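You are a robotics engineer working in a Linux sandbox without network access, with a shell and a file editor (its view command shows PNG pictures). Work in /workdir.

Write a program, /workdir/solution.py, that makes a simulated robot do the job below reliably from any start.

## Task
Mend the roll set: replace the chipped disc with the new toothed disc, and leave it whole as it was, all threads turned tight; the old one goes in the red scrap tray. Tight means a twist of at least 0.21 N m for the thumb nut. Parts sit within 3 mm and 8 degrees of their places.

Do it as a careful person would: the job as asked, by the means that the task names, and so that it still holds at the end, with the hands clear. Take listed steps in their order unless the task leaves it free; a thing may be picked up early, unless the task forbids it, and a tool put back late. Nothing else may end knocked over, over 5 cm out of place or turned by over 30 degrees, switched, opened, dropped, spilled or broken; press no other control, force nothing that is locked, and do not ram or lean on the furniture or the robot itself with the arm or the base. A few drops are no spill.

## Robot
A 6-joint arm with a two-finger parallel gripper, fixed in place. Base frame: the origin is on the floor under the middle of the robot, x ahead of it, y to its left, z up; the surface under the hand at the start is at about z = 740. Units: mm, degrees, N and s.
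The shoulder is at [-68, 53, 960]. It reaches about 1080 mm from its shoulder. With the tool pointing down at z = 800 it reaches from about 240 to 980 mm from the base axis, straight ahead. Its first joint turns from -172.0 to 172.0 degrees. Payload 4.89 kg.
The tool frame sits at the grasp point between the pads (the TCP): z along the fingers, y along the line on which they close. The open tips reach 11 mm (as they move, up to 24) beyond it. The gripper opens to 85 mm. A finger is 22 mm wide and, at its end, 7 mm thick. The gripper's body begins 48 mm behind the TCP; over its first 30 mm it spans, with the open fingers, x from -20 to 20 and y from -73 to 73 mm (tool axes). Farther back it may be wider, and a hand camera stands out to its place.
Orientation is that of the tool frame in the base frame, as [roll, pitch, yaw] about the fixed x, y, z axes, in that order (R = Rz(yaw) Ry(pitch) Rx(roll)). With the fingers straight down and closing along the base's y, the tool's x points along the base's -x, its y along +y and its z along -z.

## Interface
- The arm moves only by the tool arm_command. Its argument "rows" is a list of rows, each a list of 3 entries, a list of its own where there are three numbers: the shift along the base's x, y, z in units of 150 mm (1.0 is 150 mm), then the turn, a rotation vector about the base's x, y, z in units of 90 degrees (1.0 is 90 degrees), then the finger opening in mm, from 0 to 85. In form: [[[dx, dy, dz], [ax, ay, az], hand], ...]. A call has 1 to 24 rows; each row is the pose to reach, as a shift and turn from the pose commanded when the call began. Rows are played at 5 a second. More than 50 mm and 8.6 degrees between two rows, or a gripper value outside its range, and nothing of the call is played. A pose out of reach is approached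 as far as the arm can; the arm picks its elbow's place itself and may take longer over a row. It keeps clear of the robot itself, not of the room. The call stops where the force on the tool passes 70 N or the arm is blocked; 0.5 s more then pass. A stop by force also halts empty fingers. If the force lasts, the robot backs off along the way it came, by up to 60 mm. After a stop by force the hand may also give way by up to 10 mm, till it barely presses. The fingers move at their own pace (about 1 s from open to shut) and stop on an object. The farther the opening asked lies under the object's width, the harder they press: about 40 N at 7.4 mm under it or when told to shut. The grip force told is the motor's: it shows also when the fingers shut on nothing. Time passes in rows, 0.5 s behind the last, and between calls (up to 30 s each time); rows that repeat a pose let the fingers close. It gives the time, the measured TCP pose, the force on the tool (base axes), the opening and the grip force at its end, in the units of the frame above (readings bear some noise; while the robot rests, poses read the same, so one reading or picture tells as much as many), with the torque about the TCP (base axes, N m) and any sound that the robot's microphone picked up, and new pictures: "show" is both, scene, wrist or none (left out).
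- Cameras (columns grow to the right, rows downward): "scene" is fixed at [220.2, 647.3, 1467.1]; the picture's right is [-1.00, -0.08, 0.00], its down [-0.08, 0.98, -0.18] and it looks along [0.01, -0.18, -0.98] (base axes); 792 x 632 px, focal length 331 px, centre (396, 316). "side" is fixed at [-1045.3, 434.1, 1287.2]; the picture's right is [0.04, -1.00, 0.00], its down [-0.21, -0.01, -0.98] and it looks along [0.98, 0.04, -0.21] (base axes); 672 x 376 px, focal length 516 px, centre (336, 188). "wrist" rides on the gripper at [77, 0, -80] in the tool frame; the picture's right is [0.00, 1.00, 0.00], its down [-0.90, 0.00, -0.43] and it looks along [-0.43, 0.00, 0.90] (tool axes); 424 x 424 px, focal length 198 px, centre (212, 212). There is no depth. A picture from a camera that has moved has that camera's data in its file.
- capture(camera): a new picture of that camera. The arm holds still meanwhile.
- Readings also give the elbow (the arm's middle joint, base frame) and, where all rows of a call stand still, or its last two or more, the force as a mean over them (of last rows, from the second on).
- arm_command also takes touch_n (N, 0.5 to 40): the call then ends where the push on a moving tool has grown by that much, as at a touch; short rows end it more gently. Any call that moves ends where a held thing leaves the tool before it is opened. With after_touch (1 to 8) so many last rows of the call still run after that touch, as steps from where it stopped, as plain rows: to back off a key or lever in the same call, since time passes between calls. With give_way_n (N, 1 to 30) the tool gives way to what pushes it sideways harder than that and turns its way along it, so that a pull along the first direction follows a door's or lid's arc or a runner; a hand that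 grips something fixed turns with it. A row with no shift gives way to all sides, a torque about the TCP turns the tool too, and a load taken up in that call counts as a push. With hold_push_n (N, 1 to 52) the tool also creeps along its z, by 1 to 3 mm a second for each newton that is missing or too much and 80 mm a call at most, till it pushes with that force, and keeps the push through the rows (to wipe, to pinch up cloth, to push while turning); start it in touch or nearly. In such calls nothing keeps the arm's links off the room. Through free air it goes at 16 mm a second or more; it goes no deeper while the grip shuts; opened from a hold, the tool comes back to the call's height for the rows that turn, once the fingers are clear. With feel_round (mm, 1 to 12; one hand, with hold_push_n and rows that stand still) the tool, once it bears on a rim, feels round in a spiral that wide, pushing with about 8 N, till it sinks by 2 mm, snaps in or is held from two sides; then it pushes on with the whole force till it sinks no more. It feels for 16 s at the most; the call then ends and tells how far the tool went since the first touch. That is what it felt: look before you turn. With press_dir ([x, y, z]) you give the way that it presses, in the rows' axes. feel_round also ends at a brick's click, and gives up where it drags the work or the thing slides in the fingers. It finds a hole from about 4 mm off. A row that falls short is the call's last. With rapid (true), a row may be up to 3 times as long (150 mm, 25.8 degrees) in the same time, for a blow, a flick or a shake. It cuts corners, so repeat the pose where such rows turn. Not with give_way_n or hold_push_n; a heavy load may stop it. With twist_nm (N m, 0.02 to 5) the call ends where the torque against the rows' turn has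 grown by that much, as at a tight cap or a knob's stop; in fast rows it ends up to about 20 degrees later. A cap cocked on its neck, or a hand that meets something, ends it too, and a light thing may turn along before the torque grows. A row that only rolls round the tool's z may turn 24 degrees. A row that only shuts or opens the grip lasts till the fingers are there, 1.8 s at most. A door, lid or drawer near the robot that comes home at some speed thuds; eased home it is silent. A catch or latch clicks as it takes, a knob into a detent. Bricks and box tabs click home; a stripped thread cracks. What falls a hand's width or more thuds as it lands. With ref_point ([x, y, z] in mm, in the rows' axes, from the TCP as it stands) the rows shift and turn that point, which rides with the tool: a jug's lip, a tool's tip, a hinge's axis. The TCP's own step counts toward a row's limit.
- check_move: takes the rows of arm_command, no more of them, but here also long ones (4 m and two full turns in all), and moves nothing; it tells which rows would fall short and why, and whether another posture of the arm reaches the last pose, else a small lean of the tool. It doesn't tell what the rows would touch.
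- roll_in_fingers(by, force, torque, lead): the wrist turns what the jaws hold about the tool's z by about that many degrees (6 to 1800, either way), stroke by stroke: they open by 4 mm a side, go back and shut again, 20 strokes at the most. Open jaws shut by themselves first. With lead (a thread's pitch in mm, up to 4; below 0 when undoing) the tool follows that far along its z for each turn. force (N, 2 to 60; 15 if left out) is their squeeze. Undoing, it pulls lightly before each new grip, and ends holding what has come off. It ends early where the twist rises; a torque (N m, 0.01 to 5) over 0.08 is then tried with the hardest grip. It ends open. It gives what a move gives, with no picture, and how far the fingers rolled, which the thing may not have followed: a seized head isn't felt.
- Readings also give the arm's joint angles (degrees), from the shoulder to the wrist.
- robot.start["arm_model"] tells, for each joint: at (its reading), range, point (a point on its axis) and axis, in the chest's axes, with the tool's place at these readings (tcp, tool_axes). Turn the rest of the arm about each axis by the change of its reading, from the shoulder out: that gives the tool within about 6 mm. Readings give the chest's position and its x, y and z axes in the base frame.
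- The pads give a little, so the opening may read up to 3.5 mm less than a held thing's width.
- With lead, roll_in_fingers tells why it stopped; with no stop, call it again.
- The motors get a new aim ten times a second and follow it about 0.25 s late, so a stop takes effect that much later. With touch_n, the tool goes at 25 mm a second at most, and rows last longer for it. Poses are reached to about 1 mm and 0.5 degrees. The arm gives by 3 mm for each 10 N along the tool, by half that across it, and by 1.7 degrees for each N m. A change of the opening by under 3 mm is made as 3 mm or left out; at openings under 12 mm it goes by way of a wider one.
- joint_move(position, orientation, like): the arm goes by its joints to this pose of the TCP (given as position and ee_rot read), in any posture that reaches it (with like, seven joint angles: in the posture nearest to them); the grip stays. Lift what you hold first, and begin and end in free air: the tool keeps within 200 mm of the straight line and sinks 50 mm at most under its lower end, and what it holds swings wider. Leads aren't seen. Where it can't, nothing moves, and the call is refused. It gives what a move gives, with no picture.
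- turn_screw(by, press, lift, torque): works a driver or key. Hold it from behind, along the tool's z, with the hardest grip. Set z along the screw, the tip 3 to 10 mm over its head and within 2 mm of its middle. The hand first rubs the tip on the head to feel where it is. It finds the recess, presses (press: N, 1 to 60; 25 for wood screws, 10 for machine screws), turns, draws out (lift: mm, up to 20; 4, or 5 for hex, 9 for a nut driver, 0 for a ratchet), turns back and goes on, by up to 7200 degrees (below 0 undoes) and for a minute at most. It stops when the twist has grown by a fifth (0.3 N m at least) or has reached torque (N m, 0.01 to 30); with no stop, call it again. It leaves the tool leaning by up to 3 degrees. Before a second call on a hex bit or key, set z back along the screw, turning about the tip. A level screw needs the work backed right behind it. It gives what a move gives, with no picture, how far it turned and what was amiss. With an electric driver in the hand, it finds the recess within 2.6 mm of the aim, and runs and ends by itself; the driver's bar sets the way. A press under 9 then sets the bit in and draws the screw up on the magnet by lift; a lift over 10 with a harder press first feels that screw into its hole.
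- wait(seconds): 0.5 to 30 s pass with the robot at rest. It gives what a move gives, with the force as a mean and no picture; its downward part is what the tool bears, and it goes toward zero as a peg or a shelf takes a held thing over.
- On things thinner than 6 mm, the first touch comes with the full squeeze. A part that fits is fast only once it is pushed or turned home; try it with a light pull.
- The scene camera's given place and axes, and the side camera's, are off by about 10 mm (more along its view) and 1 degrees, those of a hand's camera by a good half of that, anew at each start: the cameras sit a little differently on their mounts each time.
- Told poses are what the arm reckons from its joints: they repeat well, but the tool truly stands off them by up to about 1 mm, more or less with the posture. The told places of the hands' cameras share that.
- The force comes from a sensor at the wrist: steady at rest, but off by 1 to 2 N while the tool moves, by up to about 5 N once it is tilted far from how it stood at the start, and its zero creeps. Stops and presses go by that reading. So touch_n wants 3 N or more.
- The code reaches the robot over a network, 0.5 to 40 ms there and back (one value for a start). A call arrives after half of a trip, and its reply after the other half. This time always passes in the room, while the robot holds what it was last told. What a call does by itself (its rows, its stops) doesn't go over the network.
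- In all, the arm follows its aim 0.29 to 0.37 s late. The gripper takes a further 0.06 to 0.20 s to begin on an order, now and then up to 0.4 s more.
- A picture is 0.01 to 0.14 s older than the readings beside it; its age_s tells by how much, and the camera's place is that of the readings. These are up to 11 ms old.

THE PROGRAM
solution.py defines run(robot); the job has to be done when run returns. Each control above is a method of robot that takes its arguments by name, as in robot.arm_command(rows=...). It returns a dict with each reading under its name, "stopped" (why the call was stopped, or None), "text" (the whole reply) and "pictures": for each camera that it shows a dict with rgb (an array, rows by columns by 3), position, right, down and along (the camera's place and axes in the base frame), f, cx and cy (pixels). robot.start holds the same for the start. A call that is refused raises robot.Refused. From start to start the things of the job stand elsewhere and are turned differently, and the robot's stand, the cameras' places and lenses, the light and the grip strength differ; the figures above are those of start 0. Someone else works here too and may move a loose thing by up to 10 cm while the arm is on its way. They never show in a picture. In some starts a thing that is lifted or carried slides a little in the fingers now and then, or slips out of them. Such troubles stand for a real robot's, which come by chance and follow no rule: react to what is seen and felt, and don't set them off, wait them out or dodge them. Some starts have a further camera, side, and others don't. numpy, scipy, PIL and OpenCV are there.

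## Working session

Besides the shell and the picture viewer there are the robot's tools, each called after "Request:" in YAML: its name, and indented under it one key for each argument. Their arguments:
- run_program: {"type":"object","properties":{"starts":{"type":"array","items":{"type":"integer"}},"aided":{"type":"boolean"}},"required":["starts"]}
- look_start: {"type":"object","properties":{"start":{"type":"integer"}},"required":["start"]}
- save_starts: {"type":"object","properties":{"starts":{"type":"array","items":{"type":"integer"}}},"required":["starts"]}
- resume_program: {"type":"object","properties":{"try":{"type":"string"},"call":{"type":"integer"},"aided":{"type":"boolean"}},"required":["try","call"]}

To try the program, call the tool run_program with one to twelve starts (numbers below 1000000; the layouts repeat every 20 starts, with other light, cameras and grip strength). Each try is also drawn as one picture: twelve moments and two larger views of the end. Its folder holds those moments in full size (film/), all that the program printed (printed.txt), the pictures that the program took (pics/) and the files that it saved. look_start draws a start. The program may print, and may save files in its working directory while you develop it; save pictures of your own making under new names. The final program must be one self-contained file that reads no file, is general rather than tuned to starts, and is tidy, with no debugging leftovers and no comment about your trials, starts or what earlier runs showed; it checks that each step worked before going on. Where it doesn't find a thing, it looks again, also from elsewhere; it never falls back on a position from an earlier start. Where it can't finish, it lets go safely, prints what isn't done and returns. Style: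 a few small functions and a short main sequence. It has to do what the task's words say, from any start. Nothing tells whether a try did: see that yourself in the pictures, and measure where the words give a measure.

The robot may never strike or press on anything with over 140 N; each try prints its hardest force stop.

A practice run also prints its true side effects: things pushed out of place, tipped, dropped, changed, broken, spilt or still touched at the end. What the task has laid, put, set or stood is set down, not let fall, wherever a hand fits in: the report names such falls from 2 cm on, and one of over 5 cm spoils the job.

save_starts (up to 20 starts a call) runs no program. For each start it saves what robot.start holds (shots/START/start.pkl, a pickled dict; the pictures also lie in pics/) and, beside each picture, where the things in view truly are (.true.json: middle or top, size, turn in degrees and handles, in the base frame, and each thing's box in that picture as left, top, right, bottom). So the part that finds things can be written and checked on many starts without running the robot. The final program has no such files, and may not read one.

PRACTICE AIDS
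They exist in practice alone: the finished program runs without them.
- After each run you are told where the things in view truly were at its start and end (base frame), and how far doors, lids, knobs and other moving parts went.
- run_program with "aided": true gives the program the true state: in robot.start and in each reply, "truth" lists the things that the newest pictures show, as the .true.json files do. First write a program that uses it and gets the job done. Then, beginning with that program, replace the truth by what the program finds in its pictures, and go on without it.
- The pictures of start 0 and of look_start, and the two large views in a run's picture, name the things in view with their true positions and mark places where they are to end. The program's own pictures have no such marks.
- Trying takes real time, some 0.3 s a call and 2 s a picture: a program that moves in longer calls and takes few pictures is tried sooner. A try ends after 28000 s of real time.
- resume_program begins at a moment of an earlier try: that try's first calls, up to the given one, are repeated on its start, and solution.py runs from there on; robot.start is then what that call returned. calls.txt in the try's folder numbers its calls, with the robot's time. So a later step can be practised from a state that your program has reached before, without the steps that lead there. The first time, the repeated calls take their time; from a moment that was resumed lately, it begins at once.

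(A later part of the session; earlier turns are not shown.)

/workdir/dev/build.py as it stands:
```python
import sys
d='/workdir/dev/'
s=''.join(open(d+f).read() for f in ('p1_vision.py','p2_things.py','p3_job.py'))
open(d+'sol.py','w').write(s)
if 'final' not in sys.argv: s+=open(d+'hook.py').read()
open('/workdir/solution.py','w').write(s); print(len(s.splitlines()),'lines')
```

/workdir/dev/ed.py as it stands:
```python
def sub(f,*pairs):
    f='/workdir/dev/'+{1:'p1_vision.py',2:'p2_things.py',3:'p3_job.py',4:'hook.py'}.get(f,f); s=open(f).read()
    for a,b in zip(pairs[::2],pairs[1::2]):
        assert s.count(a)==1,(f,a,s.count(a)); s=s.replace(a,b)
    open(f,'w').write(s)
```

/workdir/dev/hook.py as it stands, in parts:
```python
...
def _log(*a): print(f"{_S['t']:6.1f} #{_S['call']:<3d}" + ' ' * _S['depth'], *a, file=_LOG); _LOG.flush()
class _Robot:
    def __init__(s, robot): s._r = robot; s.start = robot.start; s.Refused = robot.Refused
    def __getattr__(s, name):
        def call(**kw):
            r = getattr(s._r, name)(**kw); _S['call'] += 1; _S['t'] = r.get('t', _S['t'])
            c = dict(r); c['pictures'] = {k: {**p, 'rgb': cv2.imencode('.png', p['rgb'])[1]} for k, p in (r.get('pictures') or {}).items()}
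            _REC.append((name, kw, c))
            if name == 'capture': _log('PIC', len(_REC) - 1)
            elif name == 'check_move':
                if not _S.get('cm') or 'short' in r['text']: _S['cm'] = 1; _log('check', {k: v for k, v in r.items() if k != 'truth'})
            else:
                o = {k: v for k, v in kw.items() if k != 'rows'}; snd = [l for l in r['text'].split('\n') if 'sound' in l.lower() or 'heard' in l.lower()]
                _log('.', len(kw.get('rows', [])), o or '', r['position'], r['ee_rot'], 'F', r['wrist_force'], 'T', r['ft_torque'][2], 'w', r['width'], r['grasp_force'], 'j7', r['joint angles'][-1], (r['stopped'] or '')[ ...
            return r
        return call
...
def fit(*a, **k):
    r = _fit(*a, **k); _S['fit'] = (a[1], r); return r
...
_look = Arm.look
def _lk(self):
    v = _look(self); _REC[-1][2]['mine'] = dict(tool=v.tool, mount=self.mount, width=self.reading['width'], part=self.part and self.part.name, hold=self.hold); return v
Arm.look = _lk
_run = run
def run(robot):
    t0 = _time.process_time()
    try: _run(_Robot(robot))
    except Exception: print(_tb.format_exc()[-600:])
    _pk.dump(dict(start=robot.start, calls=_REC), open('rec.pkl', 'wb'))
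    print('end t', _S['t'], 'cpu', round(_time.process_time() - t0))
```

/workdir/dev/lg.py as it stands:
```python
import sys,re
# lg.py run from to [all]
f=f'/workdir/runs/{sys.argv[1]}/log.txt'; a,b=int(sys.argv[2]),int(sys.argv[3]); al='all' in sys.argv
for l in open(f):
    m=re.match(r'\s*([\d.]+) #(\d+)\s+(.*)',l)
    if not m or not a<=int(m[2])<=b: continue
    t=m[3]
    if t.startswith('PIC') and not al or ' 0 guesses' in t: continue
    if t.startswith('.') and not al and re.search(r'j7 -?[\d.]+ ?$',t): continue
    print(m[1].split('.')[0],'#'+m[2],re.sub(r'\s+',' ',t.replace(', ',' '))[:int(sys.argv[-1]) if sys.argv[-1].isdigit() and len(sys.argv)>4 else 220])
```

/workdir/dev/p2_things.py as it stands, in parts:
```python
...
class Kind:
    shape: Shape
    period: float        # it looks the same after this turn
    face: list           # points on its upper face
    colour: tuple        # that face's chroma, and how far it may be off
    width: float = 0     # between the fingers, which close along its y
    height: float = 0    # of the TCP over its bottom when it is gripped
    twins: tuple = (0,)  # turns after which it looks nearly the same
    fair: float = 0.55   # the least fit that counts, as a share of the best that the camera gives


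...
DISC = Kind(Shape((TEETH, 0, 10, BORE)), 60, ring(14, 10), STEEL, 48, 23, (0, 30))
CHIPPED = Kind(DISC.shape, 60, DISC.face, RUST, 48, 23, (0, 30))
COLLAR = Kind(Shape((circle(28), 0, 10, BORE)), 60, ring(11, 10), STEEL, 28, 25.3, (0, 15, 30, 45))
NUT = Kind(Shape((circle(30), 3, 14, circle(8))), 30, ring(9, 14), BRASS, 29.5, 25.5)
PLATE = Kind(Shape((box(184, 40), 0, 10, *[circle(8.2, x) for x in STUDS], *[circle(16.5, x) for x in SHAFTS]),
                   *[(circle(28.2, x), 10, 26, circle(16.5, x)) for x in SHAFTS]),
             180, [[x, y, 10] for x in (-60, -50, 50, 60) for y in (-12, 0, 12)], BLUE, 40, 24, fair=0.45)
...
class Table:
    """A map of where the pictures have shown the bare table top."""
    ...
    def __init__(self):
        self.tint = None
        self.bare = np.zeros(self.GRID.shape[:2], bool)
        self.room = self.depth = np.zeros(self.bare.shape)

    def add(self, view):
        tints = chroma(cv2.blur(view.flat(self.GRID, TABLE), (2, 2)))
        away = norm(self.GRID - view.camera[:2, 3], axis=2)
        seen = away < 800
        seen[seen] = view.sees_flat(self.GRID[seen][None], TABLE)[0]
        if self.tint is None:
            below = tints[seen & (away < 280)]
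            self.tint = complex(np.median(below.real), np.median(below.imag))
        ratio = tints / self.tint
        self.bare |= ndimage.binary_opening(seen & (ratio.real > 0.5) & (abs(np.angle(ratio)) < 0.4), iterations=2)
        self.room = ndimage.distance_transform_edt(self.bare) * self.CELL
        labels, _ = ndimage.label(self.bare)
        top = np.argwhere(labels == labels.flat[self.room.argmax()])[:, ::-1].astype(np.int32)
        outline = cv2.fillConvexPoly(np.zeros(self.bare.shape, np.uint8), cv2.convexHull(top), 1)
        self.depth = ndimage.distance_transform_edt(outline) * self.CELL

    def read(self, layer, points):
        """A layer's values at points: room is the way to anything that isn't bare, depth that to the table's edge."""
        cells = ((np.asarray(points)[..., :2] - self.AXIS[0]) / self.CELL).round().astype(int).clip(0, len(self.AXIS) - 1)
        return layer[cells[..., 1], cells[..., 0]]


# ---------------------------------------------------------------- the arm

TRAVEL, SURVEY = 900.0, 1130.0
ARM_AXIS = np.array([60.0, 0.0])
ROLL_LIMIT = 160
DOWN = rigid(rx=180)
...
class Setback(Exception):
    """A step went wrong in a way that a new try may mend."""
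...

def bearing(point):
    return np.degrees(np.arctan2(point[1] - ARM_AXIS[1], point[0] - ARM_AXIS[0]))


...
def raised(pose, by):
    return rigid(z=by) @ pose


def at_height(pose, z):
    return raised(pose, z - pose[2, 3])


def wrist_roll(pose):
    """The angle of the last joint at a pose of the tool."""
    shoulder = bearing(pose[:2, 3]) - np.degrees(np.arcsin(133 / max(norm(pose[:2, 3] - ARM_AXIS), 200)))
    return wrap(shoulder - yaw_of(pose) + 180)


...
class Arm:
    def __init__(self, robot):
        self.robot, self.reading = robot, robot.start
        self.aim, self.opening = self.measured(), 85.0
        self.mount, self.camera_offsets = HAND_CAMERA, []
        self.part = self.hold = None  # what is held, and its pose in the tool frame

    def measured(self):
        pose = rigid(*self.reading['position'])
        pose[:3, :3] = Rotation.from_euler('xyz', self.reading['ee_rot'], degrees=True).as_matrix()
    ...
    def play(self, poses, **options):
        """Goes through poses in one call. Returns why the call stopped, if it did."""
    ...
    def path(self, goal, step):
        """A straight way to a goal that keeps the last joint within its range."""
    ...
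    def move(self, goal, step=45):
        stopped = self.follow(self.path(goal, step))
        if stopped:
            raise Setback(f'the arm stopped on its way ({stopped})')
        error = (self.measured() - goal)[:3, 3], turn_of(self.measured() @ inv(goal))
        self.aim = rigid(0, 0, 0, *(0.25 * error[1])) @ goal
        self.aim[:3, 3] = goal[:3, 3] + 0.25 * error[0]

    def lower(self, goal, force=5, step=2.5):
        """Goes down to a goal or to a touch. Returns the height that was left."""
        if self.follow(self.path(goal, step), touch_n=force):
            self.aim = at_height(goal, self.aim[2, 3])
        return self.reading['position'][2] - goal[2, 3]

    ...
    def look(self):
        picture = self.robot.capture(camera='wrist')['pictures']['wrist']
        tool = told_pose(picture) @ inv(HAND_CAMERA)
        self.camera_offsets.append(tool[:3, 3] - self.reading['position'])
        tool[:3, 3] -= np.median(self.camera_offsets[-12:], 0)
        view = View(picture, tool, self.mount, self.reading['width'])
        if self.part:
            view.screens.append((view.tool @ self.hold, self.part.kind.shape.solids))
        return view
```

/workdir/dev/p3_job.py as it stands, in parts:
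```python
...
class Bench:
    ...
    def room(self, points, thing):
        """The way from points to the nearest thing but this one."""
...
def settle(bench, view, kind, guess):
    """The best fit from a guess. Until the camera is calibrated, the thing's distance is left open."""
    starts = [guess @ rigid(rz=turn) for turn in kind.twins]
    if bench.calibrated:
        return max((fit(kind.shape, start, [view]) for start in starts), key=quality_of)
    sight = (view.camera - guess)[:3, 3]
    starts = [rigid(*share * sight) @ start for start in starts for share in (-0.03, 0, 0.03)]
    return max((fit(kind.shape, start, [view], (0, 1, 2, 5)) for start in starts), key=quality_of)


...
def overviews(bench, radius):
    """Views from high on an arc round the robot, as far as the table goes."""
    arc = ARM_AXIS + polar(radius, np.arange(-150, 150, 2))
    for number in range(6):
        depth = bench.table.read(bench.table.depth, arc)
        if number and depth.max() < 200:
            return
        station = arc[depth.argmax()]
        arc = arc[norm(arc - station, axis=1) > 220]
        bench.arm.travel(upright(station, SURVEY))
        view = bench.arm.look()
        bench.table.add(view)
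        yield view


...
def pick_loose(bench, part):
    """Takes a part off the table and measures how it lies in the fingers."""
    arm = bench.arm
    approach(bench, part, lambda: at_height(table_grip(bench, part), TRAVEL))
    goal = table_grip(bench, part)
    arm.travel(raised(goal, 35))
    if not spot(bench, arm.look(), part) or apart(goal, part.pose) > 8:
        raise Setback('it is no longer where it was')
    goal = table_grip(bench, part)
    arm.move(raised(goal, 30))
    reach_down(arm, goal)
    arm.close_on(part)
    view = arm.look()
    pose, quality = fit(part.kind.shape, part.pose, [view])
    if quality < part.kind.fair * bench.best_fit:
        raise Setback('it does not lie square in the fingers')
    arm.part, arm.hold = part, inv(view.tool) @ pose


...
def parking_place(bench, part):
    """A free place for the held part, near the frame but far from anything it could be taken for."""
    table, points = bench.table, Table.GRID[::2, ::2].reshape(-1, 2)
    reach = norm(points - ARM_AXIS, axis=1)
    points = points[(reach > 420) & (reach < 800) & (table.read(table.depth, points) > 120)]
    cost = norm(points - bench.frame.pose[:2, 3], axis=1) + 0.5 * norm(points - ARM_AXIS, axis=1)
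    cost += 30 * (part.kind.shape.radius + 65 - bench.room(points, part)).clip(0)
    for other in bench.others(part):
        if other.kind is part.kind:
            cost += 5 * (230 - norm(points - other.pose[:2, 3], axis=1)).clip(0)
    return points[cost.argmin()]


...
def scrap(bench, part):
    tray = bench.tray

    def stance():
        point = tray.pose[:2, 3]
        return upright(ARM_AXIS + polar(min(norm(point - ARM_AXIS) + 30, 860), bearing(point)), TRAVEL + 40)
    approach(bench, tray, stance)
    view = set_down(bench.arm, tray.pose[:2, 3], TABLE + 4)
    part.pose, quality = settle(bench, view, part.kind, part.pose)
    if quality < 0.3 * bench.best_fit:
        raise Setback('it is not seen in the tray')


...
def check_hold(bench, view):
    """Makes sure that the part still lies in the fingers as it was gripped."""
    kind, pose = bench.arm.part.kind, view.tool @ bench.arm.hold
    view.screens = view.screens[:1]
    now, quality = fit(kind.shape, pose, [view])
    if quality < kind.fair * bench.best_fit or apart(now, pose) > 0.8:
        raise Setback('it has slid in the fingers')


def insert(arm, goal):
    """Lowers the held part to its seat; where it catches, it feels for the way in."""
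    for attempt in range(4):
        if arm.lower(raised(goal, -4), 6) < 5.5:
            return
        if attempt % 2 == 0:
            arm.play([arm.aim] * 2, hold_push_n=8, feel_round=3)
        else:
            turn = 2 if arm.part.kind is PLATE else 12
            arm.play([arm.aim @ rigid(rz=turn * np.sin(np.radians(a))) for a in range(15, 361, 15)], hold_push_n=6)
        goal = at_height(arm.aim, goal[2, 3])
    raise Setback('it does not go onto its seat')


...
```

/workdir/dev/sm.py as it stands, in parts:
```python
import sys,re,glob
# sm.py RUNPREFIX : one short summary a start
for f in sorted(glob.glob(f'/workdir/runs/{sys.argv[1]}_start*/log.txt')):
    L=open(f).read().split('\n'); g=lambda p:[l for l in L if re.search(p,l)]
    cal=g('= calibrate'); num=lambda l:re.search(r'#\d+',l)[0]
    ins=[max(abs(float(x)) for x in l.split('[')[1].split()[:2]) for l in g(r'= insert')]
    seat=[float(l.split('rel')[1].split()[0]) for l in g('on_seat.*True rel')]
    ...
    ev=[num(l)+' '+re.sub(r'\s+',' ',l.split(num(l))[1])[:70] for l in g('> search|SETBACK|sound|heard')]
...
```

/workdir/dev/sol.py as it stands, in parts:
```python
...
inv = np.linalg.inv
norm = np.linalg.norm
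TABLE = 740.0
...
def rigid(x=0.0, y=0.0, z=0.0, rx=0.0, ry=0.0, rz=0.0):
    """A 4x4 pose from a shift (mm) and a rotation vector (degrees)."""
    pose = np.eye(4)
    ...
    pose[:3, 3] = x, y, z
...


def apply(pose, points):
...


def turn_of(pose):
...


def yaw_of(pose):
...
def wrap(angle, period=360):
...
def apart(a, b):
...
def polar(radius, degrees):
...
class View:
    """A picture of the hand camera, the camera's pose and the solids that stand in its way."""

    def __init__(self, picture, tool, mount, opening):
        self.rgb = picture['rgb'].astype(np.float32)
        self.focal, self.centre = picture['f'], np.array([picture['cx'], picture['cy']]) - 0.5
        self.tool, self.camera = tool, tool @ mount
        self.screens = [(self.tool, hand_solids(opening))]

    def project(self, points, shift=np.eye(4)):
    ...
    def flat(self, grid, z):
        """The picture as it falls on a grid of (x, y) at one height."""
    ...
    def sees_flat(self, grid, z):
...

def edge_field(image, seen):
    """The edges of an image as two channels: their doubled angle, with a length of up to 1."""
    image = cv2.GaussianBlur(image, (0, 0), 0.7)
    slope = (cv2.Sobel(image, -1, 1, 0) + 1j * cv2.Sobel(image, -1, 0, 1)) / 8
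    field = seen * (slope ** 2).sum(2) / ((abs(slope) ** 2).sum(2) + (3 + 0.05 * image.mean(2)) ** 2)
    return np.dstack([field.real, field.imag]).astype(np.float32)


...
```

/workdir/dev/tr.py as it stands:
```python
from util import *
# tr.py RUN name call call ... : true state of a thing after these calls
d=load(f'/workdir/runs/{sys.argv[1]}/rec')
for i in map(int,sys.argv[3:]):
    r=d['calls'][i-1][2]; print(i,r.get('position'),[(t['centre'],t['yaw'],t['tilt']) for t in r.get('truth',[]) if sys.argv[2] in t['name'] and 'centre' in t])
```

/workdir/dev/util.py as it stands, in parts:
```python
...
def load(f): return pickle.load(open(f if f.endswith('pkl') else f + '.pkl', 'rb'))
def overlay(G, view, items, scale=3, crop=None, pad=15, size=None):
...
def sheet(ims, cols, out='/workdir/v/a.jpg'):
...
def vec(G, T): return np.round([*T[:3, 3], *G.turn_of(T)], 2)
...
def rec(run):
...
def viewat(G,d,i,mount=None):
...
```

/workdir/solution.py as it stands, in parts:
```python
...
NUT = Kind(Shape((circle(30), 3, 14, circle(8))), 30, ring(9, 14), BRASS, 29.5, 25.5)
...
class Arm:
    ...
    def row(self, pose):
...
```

```bash
cd /workdir/dev; python3 lg.py 014_start26 186 275 190 | grep -v "on_seat\|> recover\|> pick_loose\|SETBACK install\|> park" | cut -c1-175
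```

```text
410 #186 > transfer new disc
413 #188 = sightings new disc 1 guesses 0.50 [275.2 656.1 740. 26.75]
416 #191 = sightings new disc 1 guesses 0.60 [275.42 656.11 740. 27.06]
421 #195 = pick_loose new disc hold [ -0.47 -0.06 -22.75 0.4 -0.11 60.23] moved [-0.14 0.38 0. 0. 0. -0.02] q 0.60
421 #195 > install new disc
425 #198 = sightings roll frame 1 guesses 0.72 [384.2 386.51 740. -25.13]
425 #198 = hold moved [ 0.38 -0.88 0. 0. 0. 3.37] q 0.77
433 #201 . 12 {'touch_n': 4} [550.6 499.9 763.7] [179.7 -0.1 -134.2] F [-0.3 0.0 0.0] T 0.04 w 48.1 31.9 j7 -11.4 stopped in row 11: the force on the tool changed by as much a
437 #205 = sightings new disc 1 guesses 0.64 [550.79 499.6 740. -40.24]
439 #207 = sightings new disc 1 guesses 0.56 [550.54 500.02 740. -70.46]
442 #210 = sightings new disc 1 guesses last moved [-0.4 0.5 0. 0. 0. 1.67] q 0.03
442 #210 = sightings new disc 4 guesses 0.51 [550.69 562.87 740. 18.58]
442 #210 !! SETBACK pick_loose it is no longer where it was
442 #210 !! SETBACK pick_loose it is no longer where it was
449 #214 = sightings roll frame 1 guesses 0.69 [384. 386.35 740. -25. ]
452 #216 = sightings new disc 1 guesses last moved [ 0.44 -1.82 0. 0. 0. 8.25] q 0.08
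452 #216 = sightings new disc 1 guesses 0.54 [550.89 570.09 740. 78.67]
454 #219 = sightings new disc 1 guesses 0.53 [550.42 570.28 740. -11.29]
460 #223 = pick_loose new disc hold [ 0.34 0.08 -23.24 -0.1 0.26 59.86] moved [ 0.18 -0.3 0. 0. 0. -0.17] q 0.50
460 #223 > install new disc
466 #226 = sightings roll frame 1 guesses 0.72 [384.21 386.39 740. -25.05]
466 #226 = hold moved [ 0.08 -0.91 0. 0. 0. -8.63] q 0.82
473 #229 . 12 {'touch_n': 4} [550.5 500.2 764.8] [-179.8 -0.1 -134.4] F [-0.5 0.4 0.4] T 0.03 w 47.2 30.9 j7 -11.0 stopped in row 11: the force on the tool changed by as much 
478 #233 = sightings new disc 1 guesses 0.66 [550.69 499.88 740. -83.16]
479 #235 = sightings new disc 1 guesses 0.66 [550.47 499.78 740. -53.16]
482 #238 = sightings new disc 1 guesses 0.60 [550.34 499.72 740. -52.96]
486 #242 = pick_loose new disc hold [ -0.16 -0. -23. -0.03 0.22 59.74] moved [ 0.14 -0.01 0. 0. 0. -0.22] q 0.49
486 #242 > install new disc
492 #245 = sightings roll frame 1 guesses 0.70 [383.98 386.25 740. -25.02]
492 #245 = hold moved [-0.41 0.43 -0. -0. -0. 0.1 ] q 0.57
496 #248 . 20 {'touch_n': 6} [402.7 378.0 840.4] [-179.6 0.0 -14.7] F [0.1 0.1 0.8] T 0.04 w 47.2 31.8 j7 -132.8 stopped in row 7: the force on the tool changed by as much as 
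502 #249 . 2 {'hold_push_n': 8 'feel_round': 3} [402.4 377.7 840.4] [-178.9 -0.5 -14.6] F [-0.3 0.6 0.1] T 0.03 w 47.2 31.4 j7 -133.0 stopped in row 2: it sank and bears again
503 #250 . 19 {'touch_n': 6} [402.4 377.7 840.4] [-178.9 -0.5 -14.6] F [-0.2 -0.1 0.2] T 0.03 w 47.2 31.4 j7 -133.0 stopped in row 3: the force on the tool changed by as much 
510 #252 . 19 {'touch_n': 6} [402.4 377.7 840.4] [-178.8 -0.6 -14.7] F [-0.3 0.0 0.7] T 0.02 w 47.2 31.5 j7 -132.9 stopped in row 3: the force on the tool changed by as much a
515 #253 . 2 {'hold_push_n': 8 'feel_round': 3} [402.1 377.2 840.2] [-178.0 -0.8 -14.7] F [0.2 1.7 0.4] T 0.02 w 47.2 31.2 j7 -133.2 stopped in row 2: it sank and bears again 
516 #254 . 19 {'touch_n': 6} [402.1 377.2 840.2] [-178.0 -0.8 -14.7] F [0.4 0.7 0.3] T 0.02 w 47.2 31.2 j7 -133.2 stopped in row 3: the force on the tool changed by as much as
522 #255 !! SETBACK insert it does not go onto its seat
531 #259 . 12 {'touch_n': 4} [550.2 500.1 765.7] [-180.0 -0.3 -134.5] F [0.0 0.0 0.1] T 0.03 w 47.2 30.7 j7 -10.9 stopped in row 10: the force on the tool changed by as much a
535 #263 = sightings new disc 1 guesses 0.70 [550.94 500.04 740. -44.59]
537 #265 = sightings new disc 1 guesses 0.61 [ 550.55 500.67 740. -104.78]
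539 #268 = sightings new disc 1 guesses 0.52 [ 550.66 500.58 740. -104.7 ]
543 #272 = pick_loose new disc hold [ -0.32 -0.18 -22.82 -0.02 0.07 -0.1 ] moved [-0.04 -0.2 0. 0. 0. -0.35] q 0.64
543 #272 > install new disc
549 #275 = sightings roll frame 1 guesses 0.72 [384.1 386.32 740. -25.05]
549 #275 = hold moved [ 0.32 -0.02 -0. -0. -0. 0.33] q 0.69
```

```bash
cd /workdir/dev; cat > t19.py <<'E'
from util import *; import sol as G; from sol import *
d=rec('014_start26'); ims=[]; raw=[]
for i in (190,194,222,237,241,271):
    v=viewat(G,d,i); t=[t for t in d['calls'][i-1][2]['truth'] if t['name']=='toothed disc' and t['centre'][2]<750][0]
    g=rigid(*t['centre'][:2],740,rz=t['yaw']); r=[fit(DISC.shape,g@rigid(rz=a),[v]) for a in (0,30)]
    print(i,t['yaw'],[(vec(G,p)[[0,1,5]],round(q,2)) for p,q in r])
    ims.append(overlay(G,v,[(DISC.shape,r[0][0])],5,size=260,pad=4))
    c=v.project(apply(r[0][0],[0,0,10])).astype(int); raw.append(cv2.resize(v.rgb[c[1]-26:c[1]+26,c[0]-26:c[0]+26,::-1].astype('u1'),None,fx=5,fy=5,interpolation=cv2.INTER_CUBIC))
sheet(ims+raw,6)
E
python3 t19.py
```

```text
190 87.0 [(array([275.42, 656.1 ,  87.05]), 0.59), (array([275.49, 655.99, 117.  ]), 0.55)]
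194 87.0 [(array([275.11, 656.4 ,  87.09]), 0.6), (array([275.23, 656.33, 117.15]), 0.54)]
222 -11.0 [(array([550.2 , 570.01, -11.45]), 0.49), (array([550.16, 569.92,  18.56]), 0.41)]
237 -23.0 [(array([550.43, 500.15, -22.84]), 0.56), (array([550.34, 499.74,   7.07]), 0.61)]
241 -23.0 [(array([550.59, 500.24, -23.26]), 0.58), (array([550.43, 499.67,   6.78]), 0.46)]
271 -45.0 [(array([550.48, 500.68, -45.04]), 0.63), (array([550.47, 500.7 , -15.01]), 0.52)]
```

View /workdir/v/a.jpg

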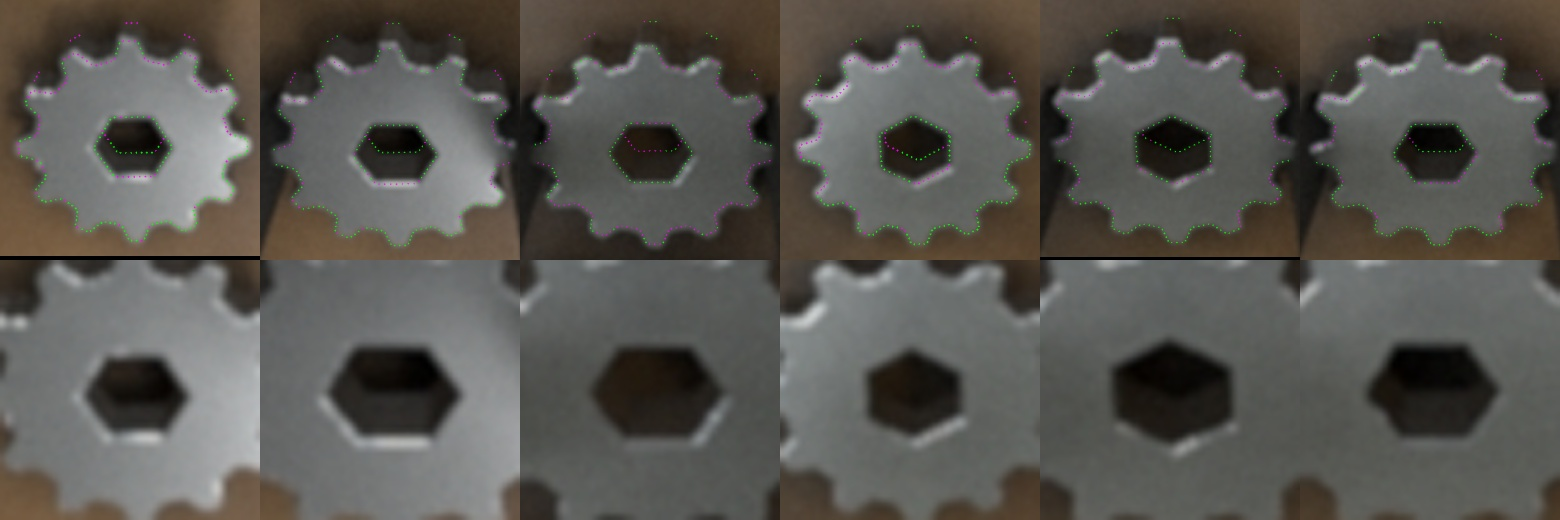

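```bash
cd /workdir/dev; cat > t20.py <<'E'
from util import *; import sol as G; from sol import *
import collections,glob,os
np.set_printoptions(precision=1)
def bore_yaw(view, pose):
    axis = np.arange(-11, 11.1, 0.5)
    grid = np.dstack(np.meshgrid(axis, axis))
    down, right = np.gradient(view.flat(grid + pose[:2, 3], pose[2, 3] + 10).mean(2))
    slope = (right + 1j * down)[norm(grid, axis=2) < 10.5]
    s=(slope ** 6 / (abs(slope) ** 5 + 1e-6)).sum()
    return np.degrees(np.angle(s)) / 6, abs(s)/abs(slope).sum()
if not os.path.exists('bore.pkl'):
    D=[]
    for f in sorted(glob.glob('/workdir/runs/01[34]_*/rec.pkl')):
        run=f.split('/')[3]; d=rec(run)
        for i,(n,k,r) in enumerate(d['calls']):
            if n!='capture' or i<25 or r['mine']['part'] or run in('013_start26','014_start7'): continue
            for t in d['calls'][i-1][2].get('truth',[]):
                if t['name'] in('toothed disc','spacing collar') and t['centre'][2]<747 and norm(np.array(t['centre'][:2])-r['mine']['tool'][:2,3])<12: D.append((run,i,r['pictures']['wrist'],r['mine'],t))
    pickle.dump(D,open('bore.pkl','wb'))
out=collections.defaultdict(list)
for run,i,p,m,t in load('bore'):
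    v=View(p,m['tool'],m['mount'],m['width']); k=DISC if 'disc' in t['name'] else COLLAR
    pose,q=fit(k.shape,rigid(*t['centre'][:2],740,rz=t['yaw']+(30 if k is DISC else 20)),[v]); y,c=bore_yaw(v,pose)
    p2,q2=fit(k.shape,rigid(*pose[:3,3],rz=y),[v])
    out[t['name'],int(np.digitize(v.tool[2,3],[780,850]))].append([wrap(y-t['yaw'],60),wrap(yaw_of(p2)-t['yaw'],60),c*10])
for k,a in sorted(out.items()):
    a=np.array(a); print(k,len(a),'harmonic rms/max',a[:,0].std().round(1),abs(a[:,0]).max().round(1),'refit',a[:,1].std().round(1),abs(a[:,1]).max().round(1),'coh',a[:,2].min().round(1))
E
python3 t20.py
```

```text
('spacing collar', 0) 10 harmonic rms/max 1.4 2.9 refit 1.4 3.3 coh 1.4
('spacing collar', 1) 10 harmonic rms/max 1.1 2.2 refit 1.2 2.4 coh 2.5
('spacing collar', 2) 19 harmonic rms/max 1.3 4.6 refit 1.7 6.3 coh 1.0
('toothed disc', 0) 25 harmonic rms/max 0.7 1.7 refit 0.3 0.6 coh 4.2
('toothed disc', 1) 25 harmonic rms/max 0.6 1.9 refit 0.3 0.6 coh 2.4
('toothed disc', 2) 42 harmonic rms/max 0.7 1.9 refit 0.3 0.6 coh 1.8
```

```bash
cd /workdir/dev; grep -h "= hold" ../runs/01[34]*/log.txt | sed -E 's/.*moved \[ *//; s/\]//' | awk '{printf "%.1f,%.1f/%.1f/%s ", $1,$2,$6,$8} END{print ""}' | fold -w 220; python3 - <<'E'
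from ed import sub
sub(1,'''    def __init__(self, picture, tool, mount, opening):
        self.rgb = picture['rgb'].astype(np.float32)
''','''    def __init__(self, picture, tool, mount, opening, balance):
        self.rgb = (picture['rgb'] * balance).astype(np.float32)
''',
'def edge_field(','''def bore_yaw(view, centre):
    """The direction of a hexagonal bore's flats, from the edges round the centre of its rim."""
    axis = np.arange(-11, 11.1, 0.5)
    grid = np.dstack(np.meshgrid(axis, axis))
    along_y, along_x = np.gradient(view.flat(grid + centre[:2], centre[2]).mean(2))
    slope = (along_x + 1j * along_y)[norm(grid, axis=2) < 10.5]
    return np.degrees(np.angle((slope ** 6 / (abs(slope) ** 5 + 1e-6)).sum())) / 6


def edge_field(''')
sub(2,"    twins: tuple = (0,)  # turns after which it looks nearly the same","    twins: tuple = (0,)  # turns after which it looks nearly the same, or the same but for its bore",
"(0, 15, 30, 45))","range(0, 60, 2))",
'''        self.bare |= ndimage.binary_opening(seen & (ratio.real > 0.5) & (abs(np.angle(ratio)) < 0.4), iterations=2)
        self.room = ndimage.distance_transform_edt(self.bare) * self.CELL
        labels, _ = ndimage.label(self.bare)
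        top = np.argwhere(labels == labels.flat[self.room.argmax()])[:, ::-1].astype(np.int32)
        outline = cv2.fillConvexPoly(np.zeros(self.bare.shape, np.uint8), cv2.convexHull(top), 1)
        self.depth = ndimage.distance_transform_edt(outline) * self.CELL
''','''        self.bare |= ndimage.binary_opening(seen & (ratio.real > 0.65) & (abs(np.angle(ratio)) < 0.4), iterations=2)
        self.room = ndimage.distance_transform_edt(self.bare) * self.CELL
        labels, _ = ndimage.label(self.room > 15)
        top = np.argwhere(labels == labels.flat[self.room.argmax()])[:, ::-1].astype(np.int32)
        outline = cv2.fillConvexPoly(np.zeros(self.bare.shape, np.uint8), cv2.convexHull(top), 1)
        self.depth = ndimage.distance_transform_edt(outline) * self.CELL
''',
'''        return layer[cells[..., 1], cells[..., 0]]
''','''        return layer[cells[..., 1], cells[..., 0]]

    def margin(self, points):
        """How far the hand and the wrist's housing stay inside the table's edge with the tool over points."""
        heading = shoulder_angle(points)
        housing = points - polar(100, heading) + polar(225, heading - 90)
        return np.minimum(self.read(self.depth, points) - 100, self.read(self.depth, housing) - 30)
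''',
'''    shoulder = bearing(pose[:2, 3]) - np.degrees(np.arcsin(133 / max(norm(pose[:2, 3] - ARM_AXIS), 200)))
    return wrap(shoulder - yaw_of(pose) + 180)
''','''    return wrap(shoulder_angle(pose[:2, 3]) - yaw_of(pose) + 180)
''',
'''def bearing(point):
    return np.degrees(np.arctan2(point[1] - ARM_AXIS[1], point[0] - ARM_AXIS[0]))
''','''def bearing(points):
    return np.degrees(np.arctan2(points[..., 1] - ARM_AXIS[1], points[..., 0] - ARM_AXIS[0]))


def shoulder_angle(points):
    return bearing(points) - np.degrees(np.arcsin(133 / norm(points - ARM_AXIS, axis=-1).clip(200)))
''',
'''        self.part = self.hold = None  # what is held, and its pose in the tool frame
''','''        self.part = self.hold = None  # what is held, and its pose in the tool frame
        gripper_grey = np.median(robot.start['pictures']['wrist']['rgb'][-35:, 170:250], (0, 1)) + 4
        self.balance = gripper_grey.mean() / gripper_grey
''',
"self.mount, self.reading['width'])","self.mount, self.reading['width'], self.balance)",
'''            raise Setback(f'the arm stopped on its way ({stopped})')''','''            raise (Stuck if 'blocked' in stopped else Setback)(f'the arm met something on its way ({stopped})')''')
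sub(3,'''    starts = [guess @ rigid(rz=turn) for turn in kind.twins]
    if bench.calibrated:
''','''    if kind.period == 60:
        pose, _ = fit(kind.shape, guess, [view])
        turn = bore_yaw(view, apply(pose, [0, 0, 10])) - yaw_of(pose)
        return fit(kind.shape, pose @ rigid(rz=min(kind.twins, key=lambda twin: abs(wrap(turn - twin, 60)))), [view])
    starts = [guess @ rigid(rz=turn) for turn in kind.twins]
    if bench.calibrated:
''',
'''        depth = bench.table.read(bench.table.depth, arc)
        if number and depth.max() < 200:
            return
        station = arc[depth.argmax()]
''','''        margins = bench.table.margin(arc)
        if number and margins.max() < 30:
            return
        station = arc[margins.argmax() if number else bench.table.read(bench.table.depth, arc).argmax()]
''',
"(table.read(table.depth, points) > 120)","(table.margin(points) > 0)",
"    pose, quality = fit(part.kind.shape, part.pose, [view])\n    if quality < part.kind.fair","    pose, quality = settle(bench, view, part.kind, part.pose)\n    if quality < part.kind.fair",
"apart(now, pose) > 0.8:","apart(now, pose) > 0.8 or norm(np.radians(turn_of(inv(pose) @ now))) * kind.shape.radius > 1.3:",
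'''    for attempt in range(4):
        if arm.lower(raised(goal, -4), 6) < 5.5:
            return
        if attempt % 2 == 0:
            arm.play([arm.aim] * 2, hold_push_n=8, feel_round=3)
        else:
            turn = 2 if arm.part.kind is PLATE else 12
            arm.play([arm.aim @ rigid(rz=turn * np.sin(np.radians(a))) for a in range(15, 361, 15)], hold_push_n=6)
        goal = at_height(arm.aim, goal[2, 3])
    raise Setback('it does not go onto its seat')
''','''    for attempt in range(3):
        if attempt:
            arm.play([arm.aim] * 2, hold_push_n=8, feel_round=3)
            goal = rigid(*(arm.aim - goal)[:2, 3]) @ goal
        if arm.lower(raised(goal, -4), 6) < 5.5:
            return
    raise Setback('it does not go onto its seat')
''')
sub(4,"hold=self.hold); return v","hold=self.hold, balance=self.balance); return v")
sub('util.py',"m['width'])","m['width'],m.get('balance',1))")
E
python3 build.py; cat > t21.py <<'E'
from util import *; import sol as G; from sol import *
S=load('sv'); ims=[]
for s,vs in S.items():
    g=np.median(vs[0][0]['rgb'][-35:,170:250],(0,1))+4
    T=Table(); views=[View(p,m['tool'],m['mount'],m['width'],g.mean()/g) for p,m in vs]; back=np.zeros((520,520,3))
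    for v in views: T.add(v); seen=v.sees_flat(T.GRID,TABLE); back[seen]=v.flat(T.GRID,TABLE)[seen]
    im=(back[:,:,::-1]*np.where(T.bare,1,.5)[...,None]).clip(0,255).astype('u1').copy()
    r=norm(T.GRID-ARM_AXIS,axis=2)
    for m,c in ((T.depth>0,(0,255,0)),((T.margin(T.GRID)>0)&(r>420)&(r<800),(255,0,0))):
        cv2.drawContours(im,cv2.findContours(m.astype('u1'),cv2.RETR_LIST,cv2.CHAIN_APPROX_NONE)[0],-1,c,1)
    ims.append(im[210:520,200:510][::-1])
sheet(ims,5)
E
python3 t21.py
```

```text
0.1,-0.0/0.0/0.85 0.1,-0.0/-0.6/0.77 0.0,-0.1/-0.1/0.88 -0.0,0.1/0.1/0.81 0.0,0.1/0.5/0.72 0.0,0.1/-2.4/0.73 0.1,-0.1/0.3/0.67 0.1,0.1/0.0/0.78 0.1,-0.1/2.4/0.85 0.1,-0.1/-0.0/0.80 -0.1,0.1/0.0/0.83 0.1,-0.1/-4.9/0.60 -0
.2,-0.1/-5.2/0.63 -0.1,0.1/0.1/0.76 -0.1,0.1/0.0/0.72 -0.0,-0.3/-6.5/0.60 -0.1,-0.1/-0.0/0.71 -0.0,-0.0/0.1/0.73 0.1,0.0/0.2/0.72 0.0,-0.0/1.6/0.69 0.3,-0.2/0.4/0.43 0.1,0.0/-0.0/0.86 0.0,-0.0/-5.9/0.73 -0.1,0.0/0.1/0.84
 -0.0,-0.0/0.1/0.73 -0.0,0.1/-1.6/0.82 -0.0,0.1/1.5/0.78 -0.1,-0.0/0.1/0.66 0.0,0.0/0.1/0.81 -0.0,-0.1/0.6/0.75 -0.0,0.0/0.1/0.82 -0.1,0.0/0.0/0.83 -0.0,-0.1/-2.7/0.76 -0.0,0.0/5.4/0.70 0.2,-0.2/0.4/0.56 -0.1,-0.3/-0.2/0
.65 0.2,0.0/3.7/0.62 1.3,-0.1/-5.5/0.72 0.2,-0.1/-0.0/0.67 0.1,-0.0/-0.1/0.77 0.0,-0.1/3.3/0.63 0.0,-0.1/1.8/0.59 0.4,0.1/0.1/0.69 0.4,-0.9/3.4/0.77 0.1,-0.9/-8.6/0.82 -0.4,0.4/0.1/0.57 0.3,-0.0/0.3/0.69 -0.1,-0.4/2.0/0.
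61 0.9,0.7/4.0/0.76 0.6,-0.4/2.6/0.72 0.0,0.1/0.0/0.74 -0.1,0.1/4.9/0.75 -0.1,0.1/0.6/0.74 0.1,0.2/-0.3/0.46 0.1,0.1/-0.0/0.76 -0.2,-0.2/-1.0/0.67 -0.1,-0.1/-0.2/0.81 0.0,0.0/0.0/0.79 0.1,0.0/-5.1/0.71 0.0,0.0/-5.3/0.72 
0.1,0.2/-0.1/0.65 -0.1,0.0/-0.1/0.82 -0.0,-0.1/2.3/0.82 -0.0,0.0/0.1/0.77 -0.0,0.0/0.0/0.82 -0.0,0.0/3.5/0.65 -0.2,0.0/2.2/0.57 0.0,0.0/0.1/0.78 0.1,-0.0/0.0/0.69 0.0,0.1/0.9/0.72 0.1,-0.0/0.0/0.77 -0.0,0.0/-0.1/0.78 -0.
1,0.0/-4.4/0.58 -0.1,-0.1/1.7/0.61 -0.1,-0.0/0.2/0.74 
1089 lines
```

View /workdir/v/a.jpg

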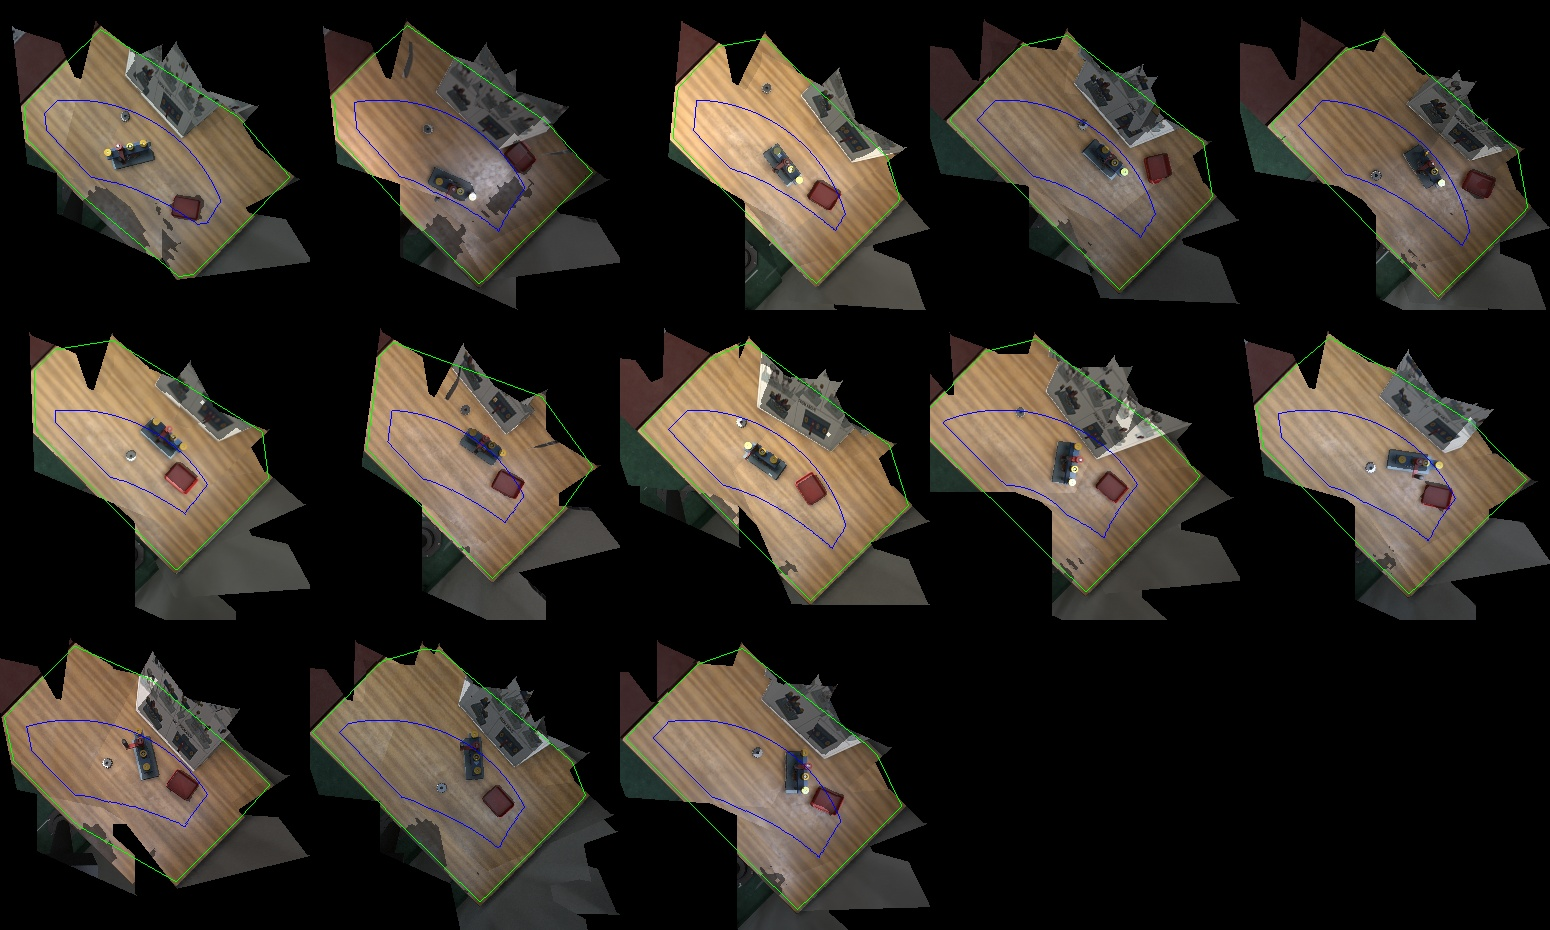

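```bash
cd /workdir/dev; python3 - <<'E'
from ed import sub
sub(3,'''    if quality < kind.fair * bench.best_fit or apart(now, pose) > 0.8 or norm(np.radians(turn_of(inv(pose) @ now))) * kind.shape.radius > 1.3:
''','''    swing = 0 if kind is NUT else np.radians(norm(turn_of(inv(pose) @ now))) * kind.shape.radius
    if quality < kind.fair * bench.best_fit or apart(now, pose) > 0.8 or swing > 1.3:
''')
sub(4,'''        def call(**kw):
            r = getattr(s._r, name)(**kw);''','''        def call(**kw):
            arm = _S.get('arm'); drop = None
            if _DROP and name == 'arm_command' and arm and arm.part and len(kw['rows']) > 1 and not {'hold_push_n', 'twist_nm'} & set(kw) and _S.get('n', 0) < 12:
                hit = np.flatnonzero(_RNG.random(len(kw['rows'])) < _DROP * (0.25 if 'touch_n' in kw else 1))
                if len(hit) and _S.setdefault('per', {}).get(arm.part.name, 0) < 3:
                    drop = k = int(hit[0]); _S['n'] = _S.get('n', 0) + 1; _S['per'][arm.part.name] = _S['per'].get(arm.part.name, 0) + 1
                    kw['rows'] = [row if i < k else [row[0], row[1], arm.opening + 22] for i, row in enumerate(kw['rows'][:k + 4])]
            r = getattr(s._r, name)(**kw)
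            if drop is not None: r = dict(r, stopped='the held thing left the tool'); _log('DROP', arm.part.name, r['position'])
           ''',
"class _Robot:","_DROP = 0.0\n_RNG = None\nclass _Robot:",
"def _lk(self):\n","def _lk(self):\n    _S['arm'] = self\n",
"    t0 = _time.process_time()\n","    global _RNG\n    t0 = _time.process_time(); _RNG = np.random.default_rng(int(robot.start['pictures']['wrist']['rgb'].sum()) + 1)\n")
sub('build.py',"s+=open(d+'hook.py').read()","s+=open(d+'hook.py').read().replace('_DROP = 0.0','_DROP = '+(sys.argv[1] if sys.argv[1:] else '0.0'))")
E
python3 build.py 0.03; sed -n '/class _Robot/,/return call/p' ../solution.py | head -20; python3 -c "import ast;ast.parse(open('/workdir/solution.py').read())"
```

```text
1102 lines
class _Robot:
    def __init__(s, robot): s._r = robot; s.start = robot.start; s.Refused = robot.Refused
    def __getattr__(s, name):
        def call(**kw):
            arm = _S.get('arm'); drop = None
            if _DROP and name == 'arm_command' and arm and arm.part and len(kw['rows']) > 1 and not {'hold_push_n', 'twist_nm'} & set(kw) and _S.get('n', 0) < 12:
                hit = np.flatnonzero(_RNG.random(len(kw['rows'])) < _DROP * (0.25 if 'touch_n' in kw else 1))
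                if len(hit) and _S.setdefault('per', {}).get(arm.part.name, 0) < 3:
                    drop = k = int(hit[0]); _S['n'] = _S.get('n', 0) + 1; _S['per'][arm.part.name] = _S['per'].get(arm.part.name, 0) + 1
                    kw['rows'] = [row if i < k else [row[0], row[1], arm.opening + 22] for i, row in enumerate(kw['rows'][:k + 4])]
            r = getattr(s._r, name)(**kw)
            if drop is not None: r = dict(r, stopped='the held thing left the tool'); _log('DROP', arm.part.name, r['position'])
            _S['call'] += 1; _S['t'] = r.get('t', _S['t'])
            c = dict(r); c['pictures'] = {k: {**p, 'rgb': cv2.imencode('.png', p['rgb'])[1]} for k, p in (r.get('pictures') or {}).items()}
            _REC.append((name, kw, c))
            if name == 'capture': _log('PIC', len(_REC) - 1)
            elif name == 'check_move':
                if not _S.get('cm') or 'short' in r['text']: _S['cm'] = 1; _log('check', {k: v for k, v in r.items() if k != 'truth'})
            else:
                o = {k: v for k, v in kw.items() if k != 'rows'}; snd = [l for l in r['text'].split('\n') if 'sound' in l.lower() or 'heard' in l.lower()]
```

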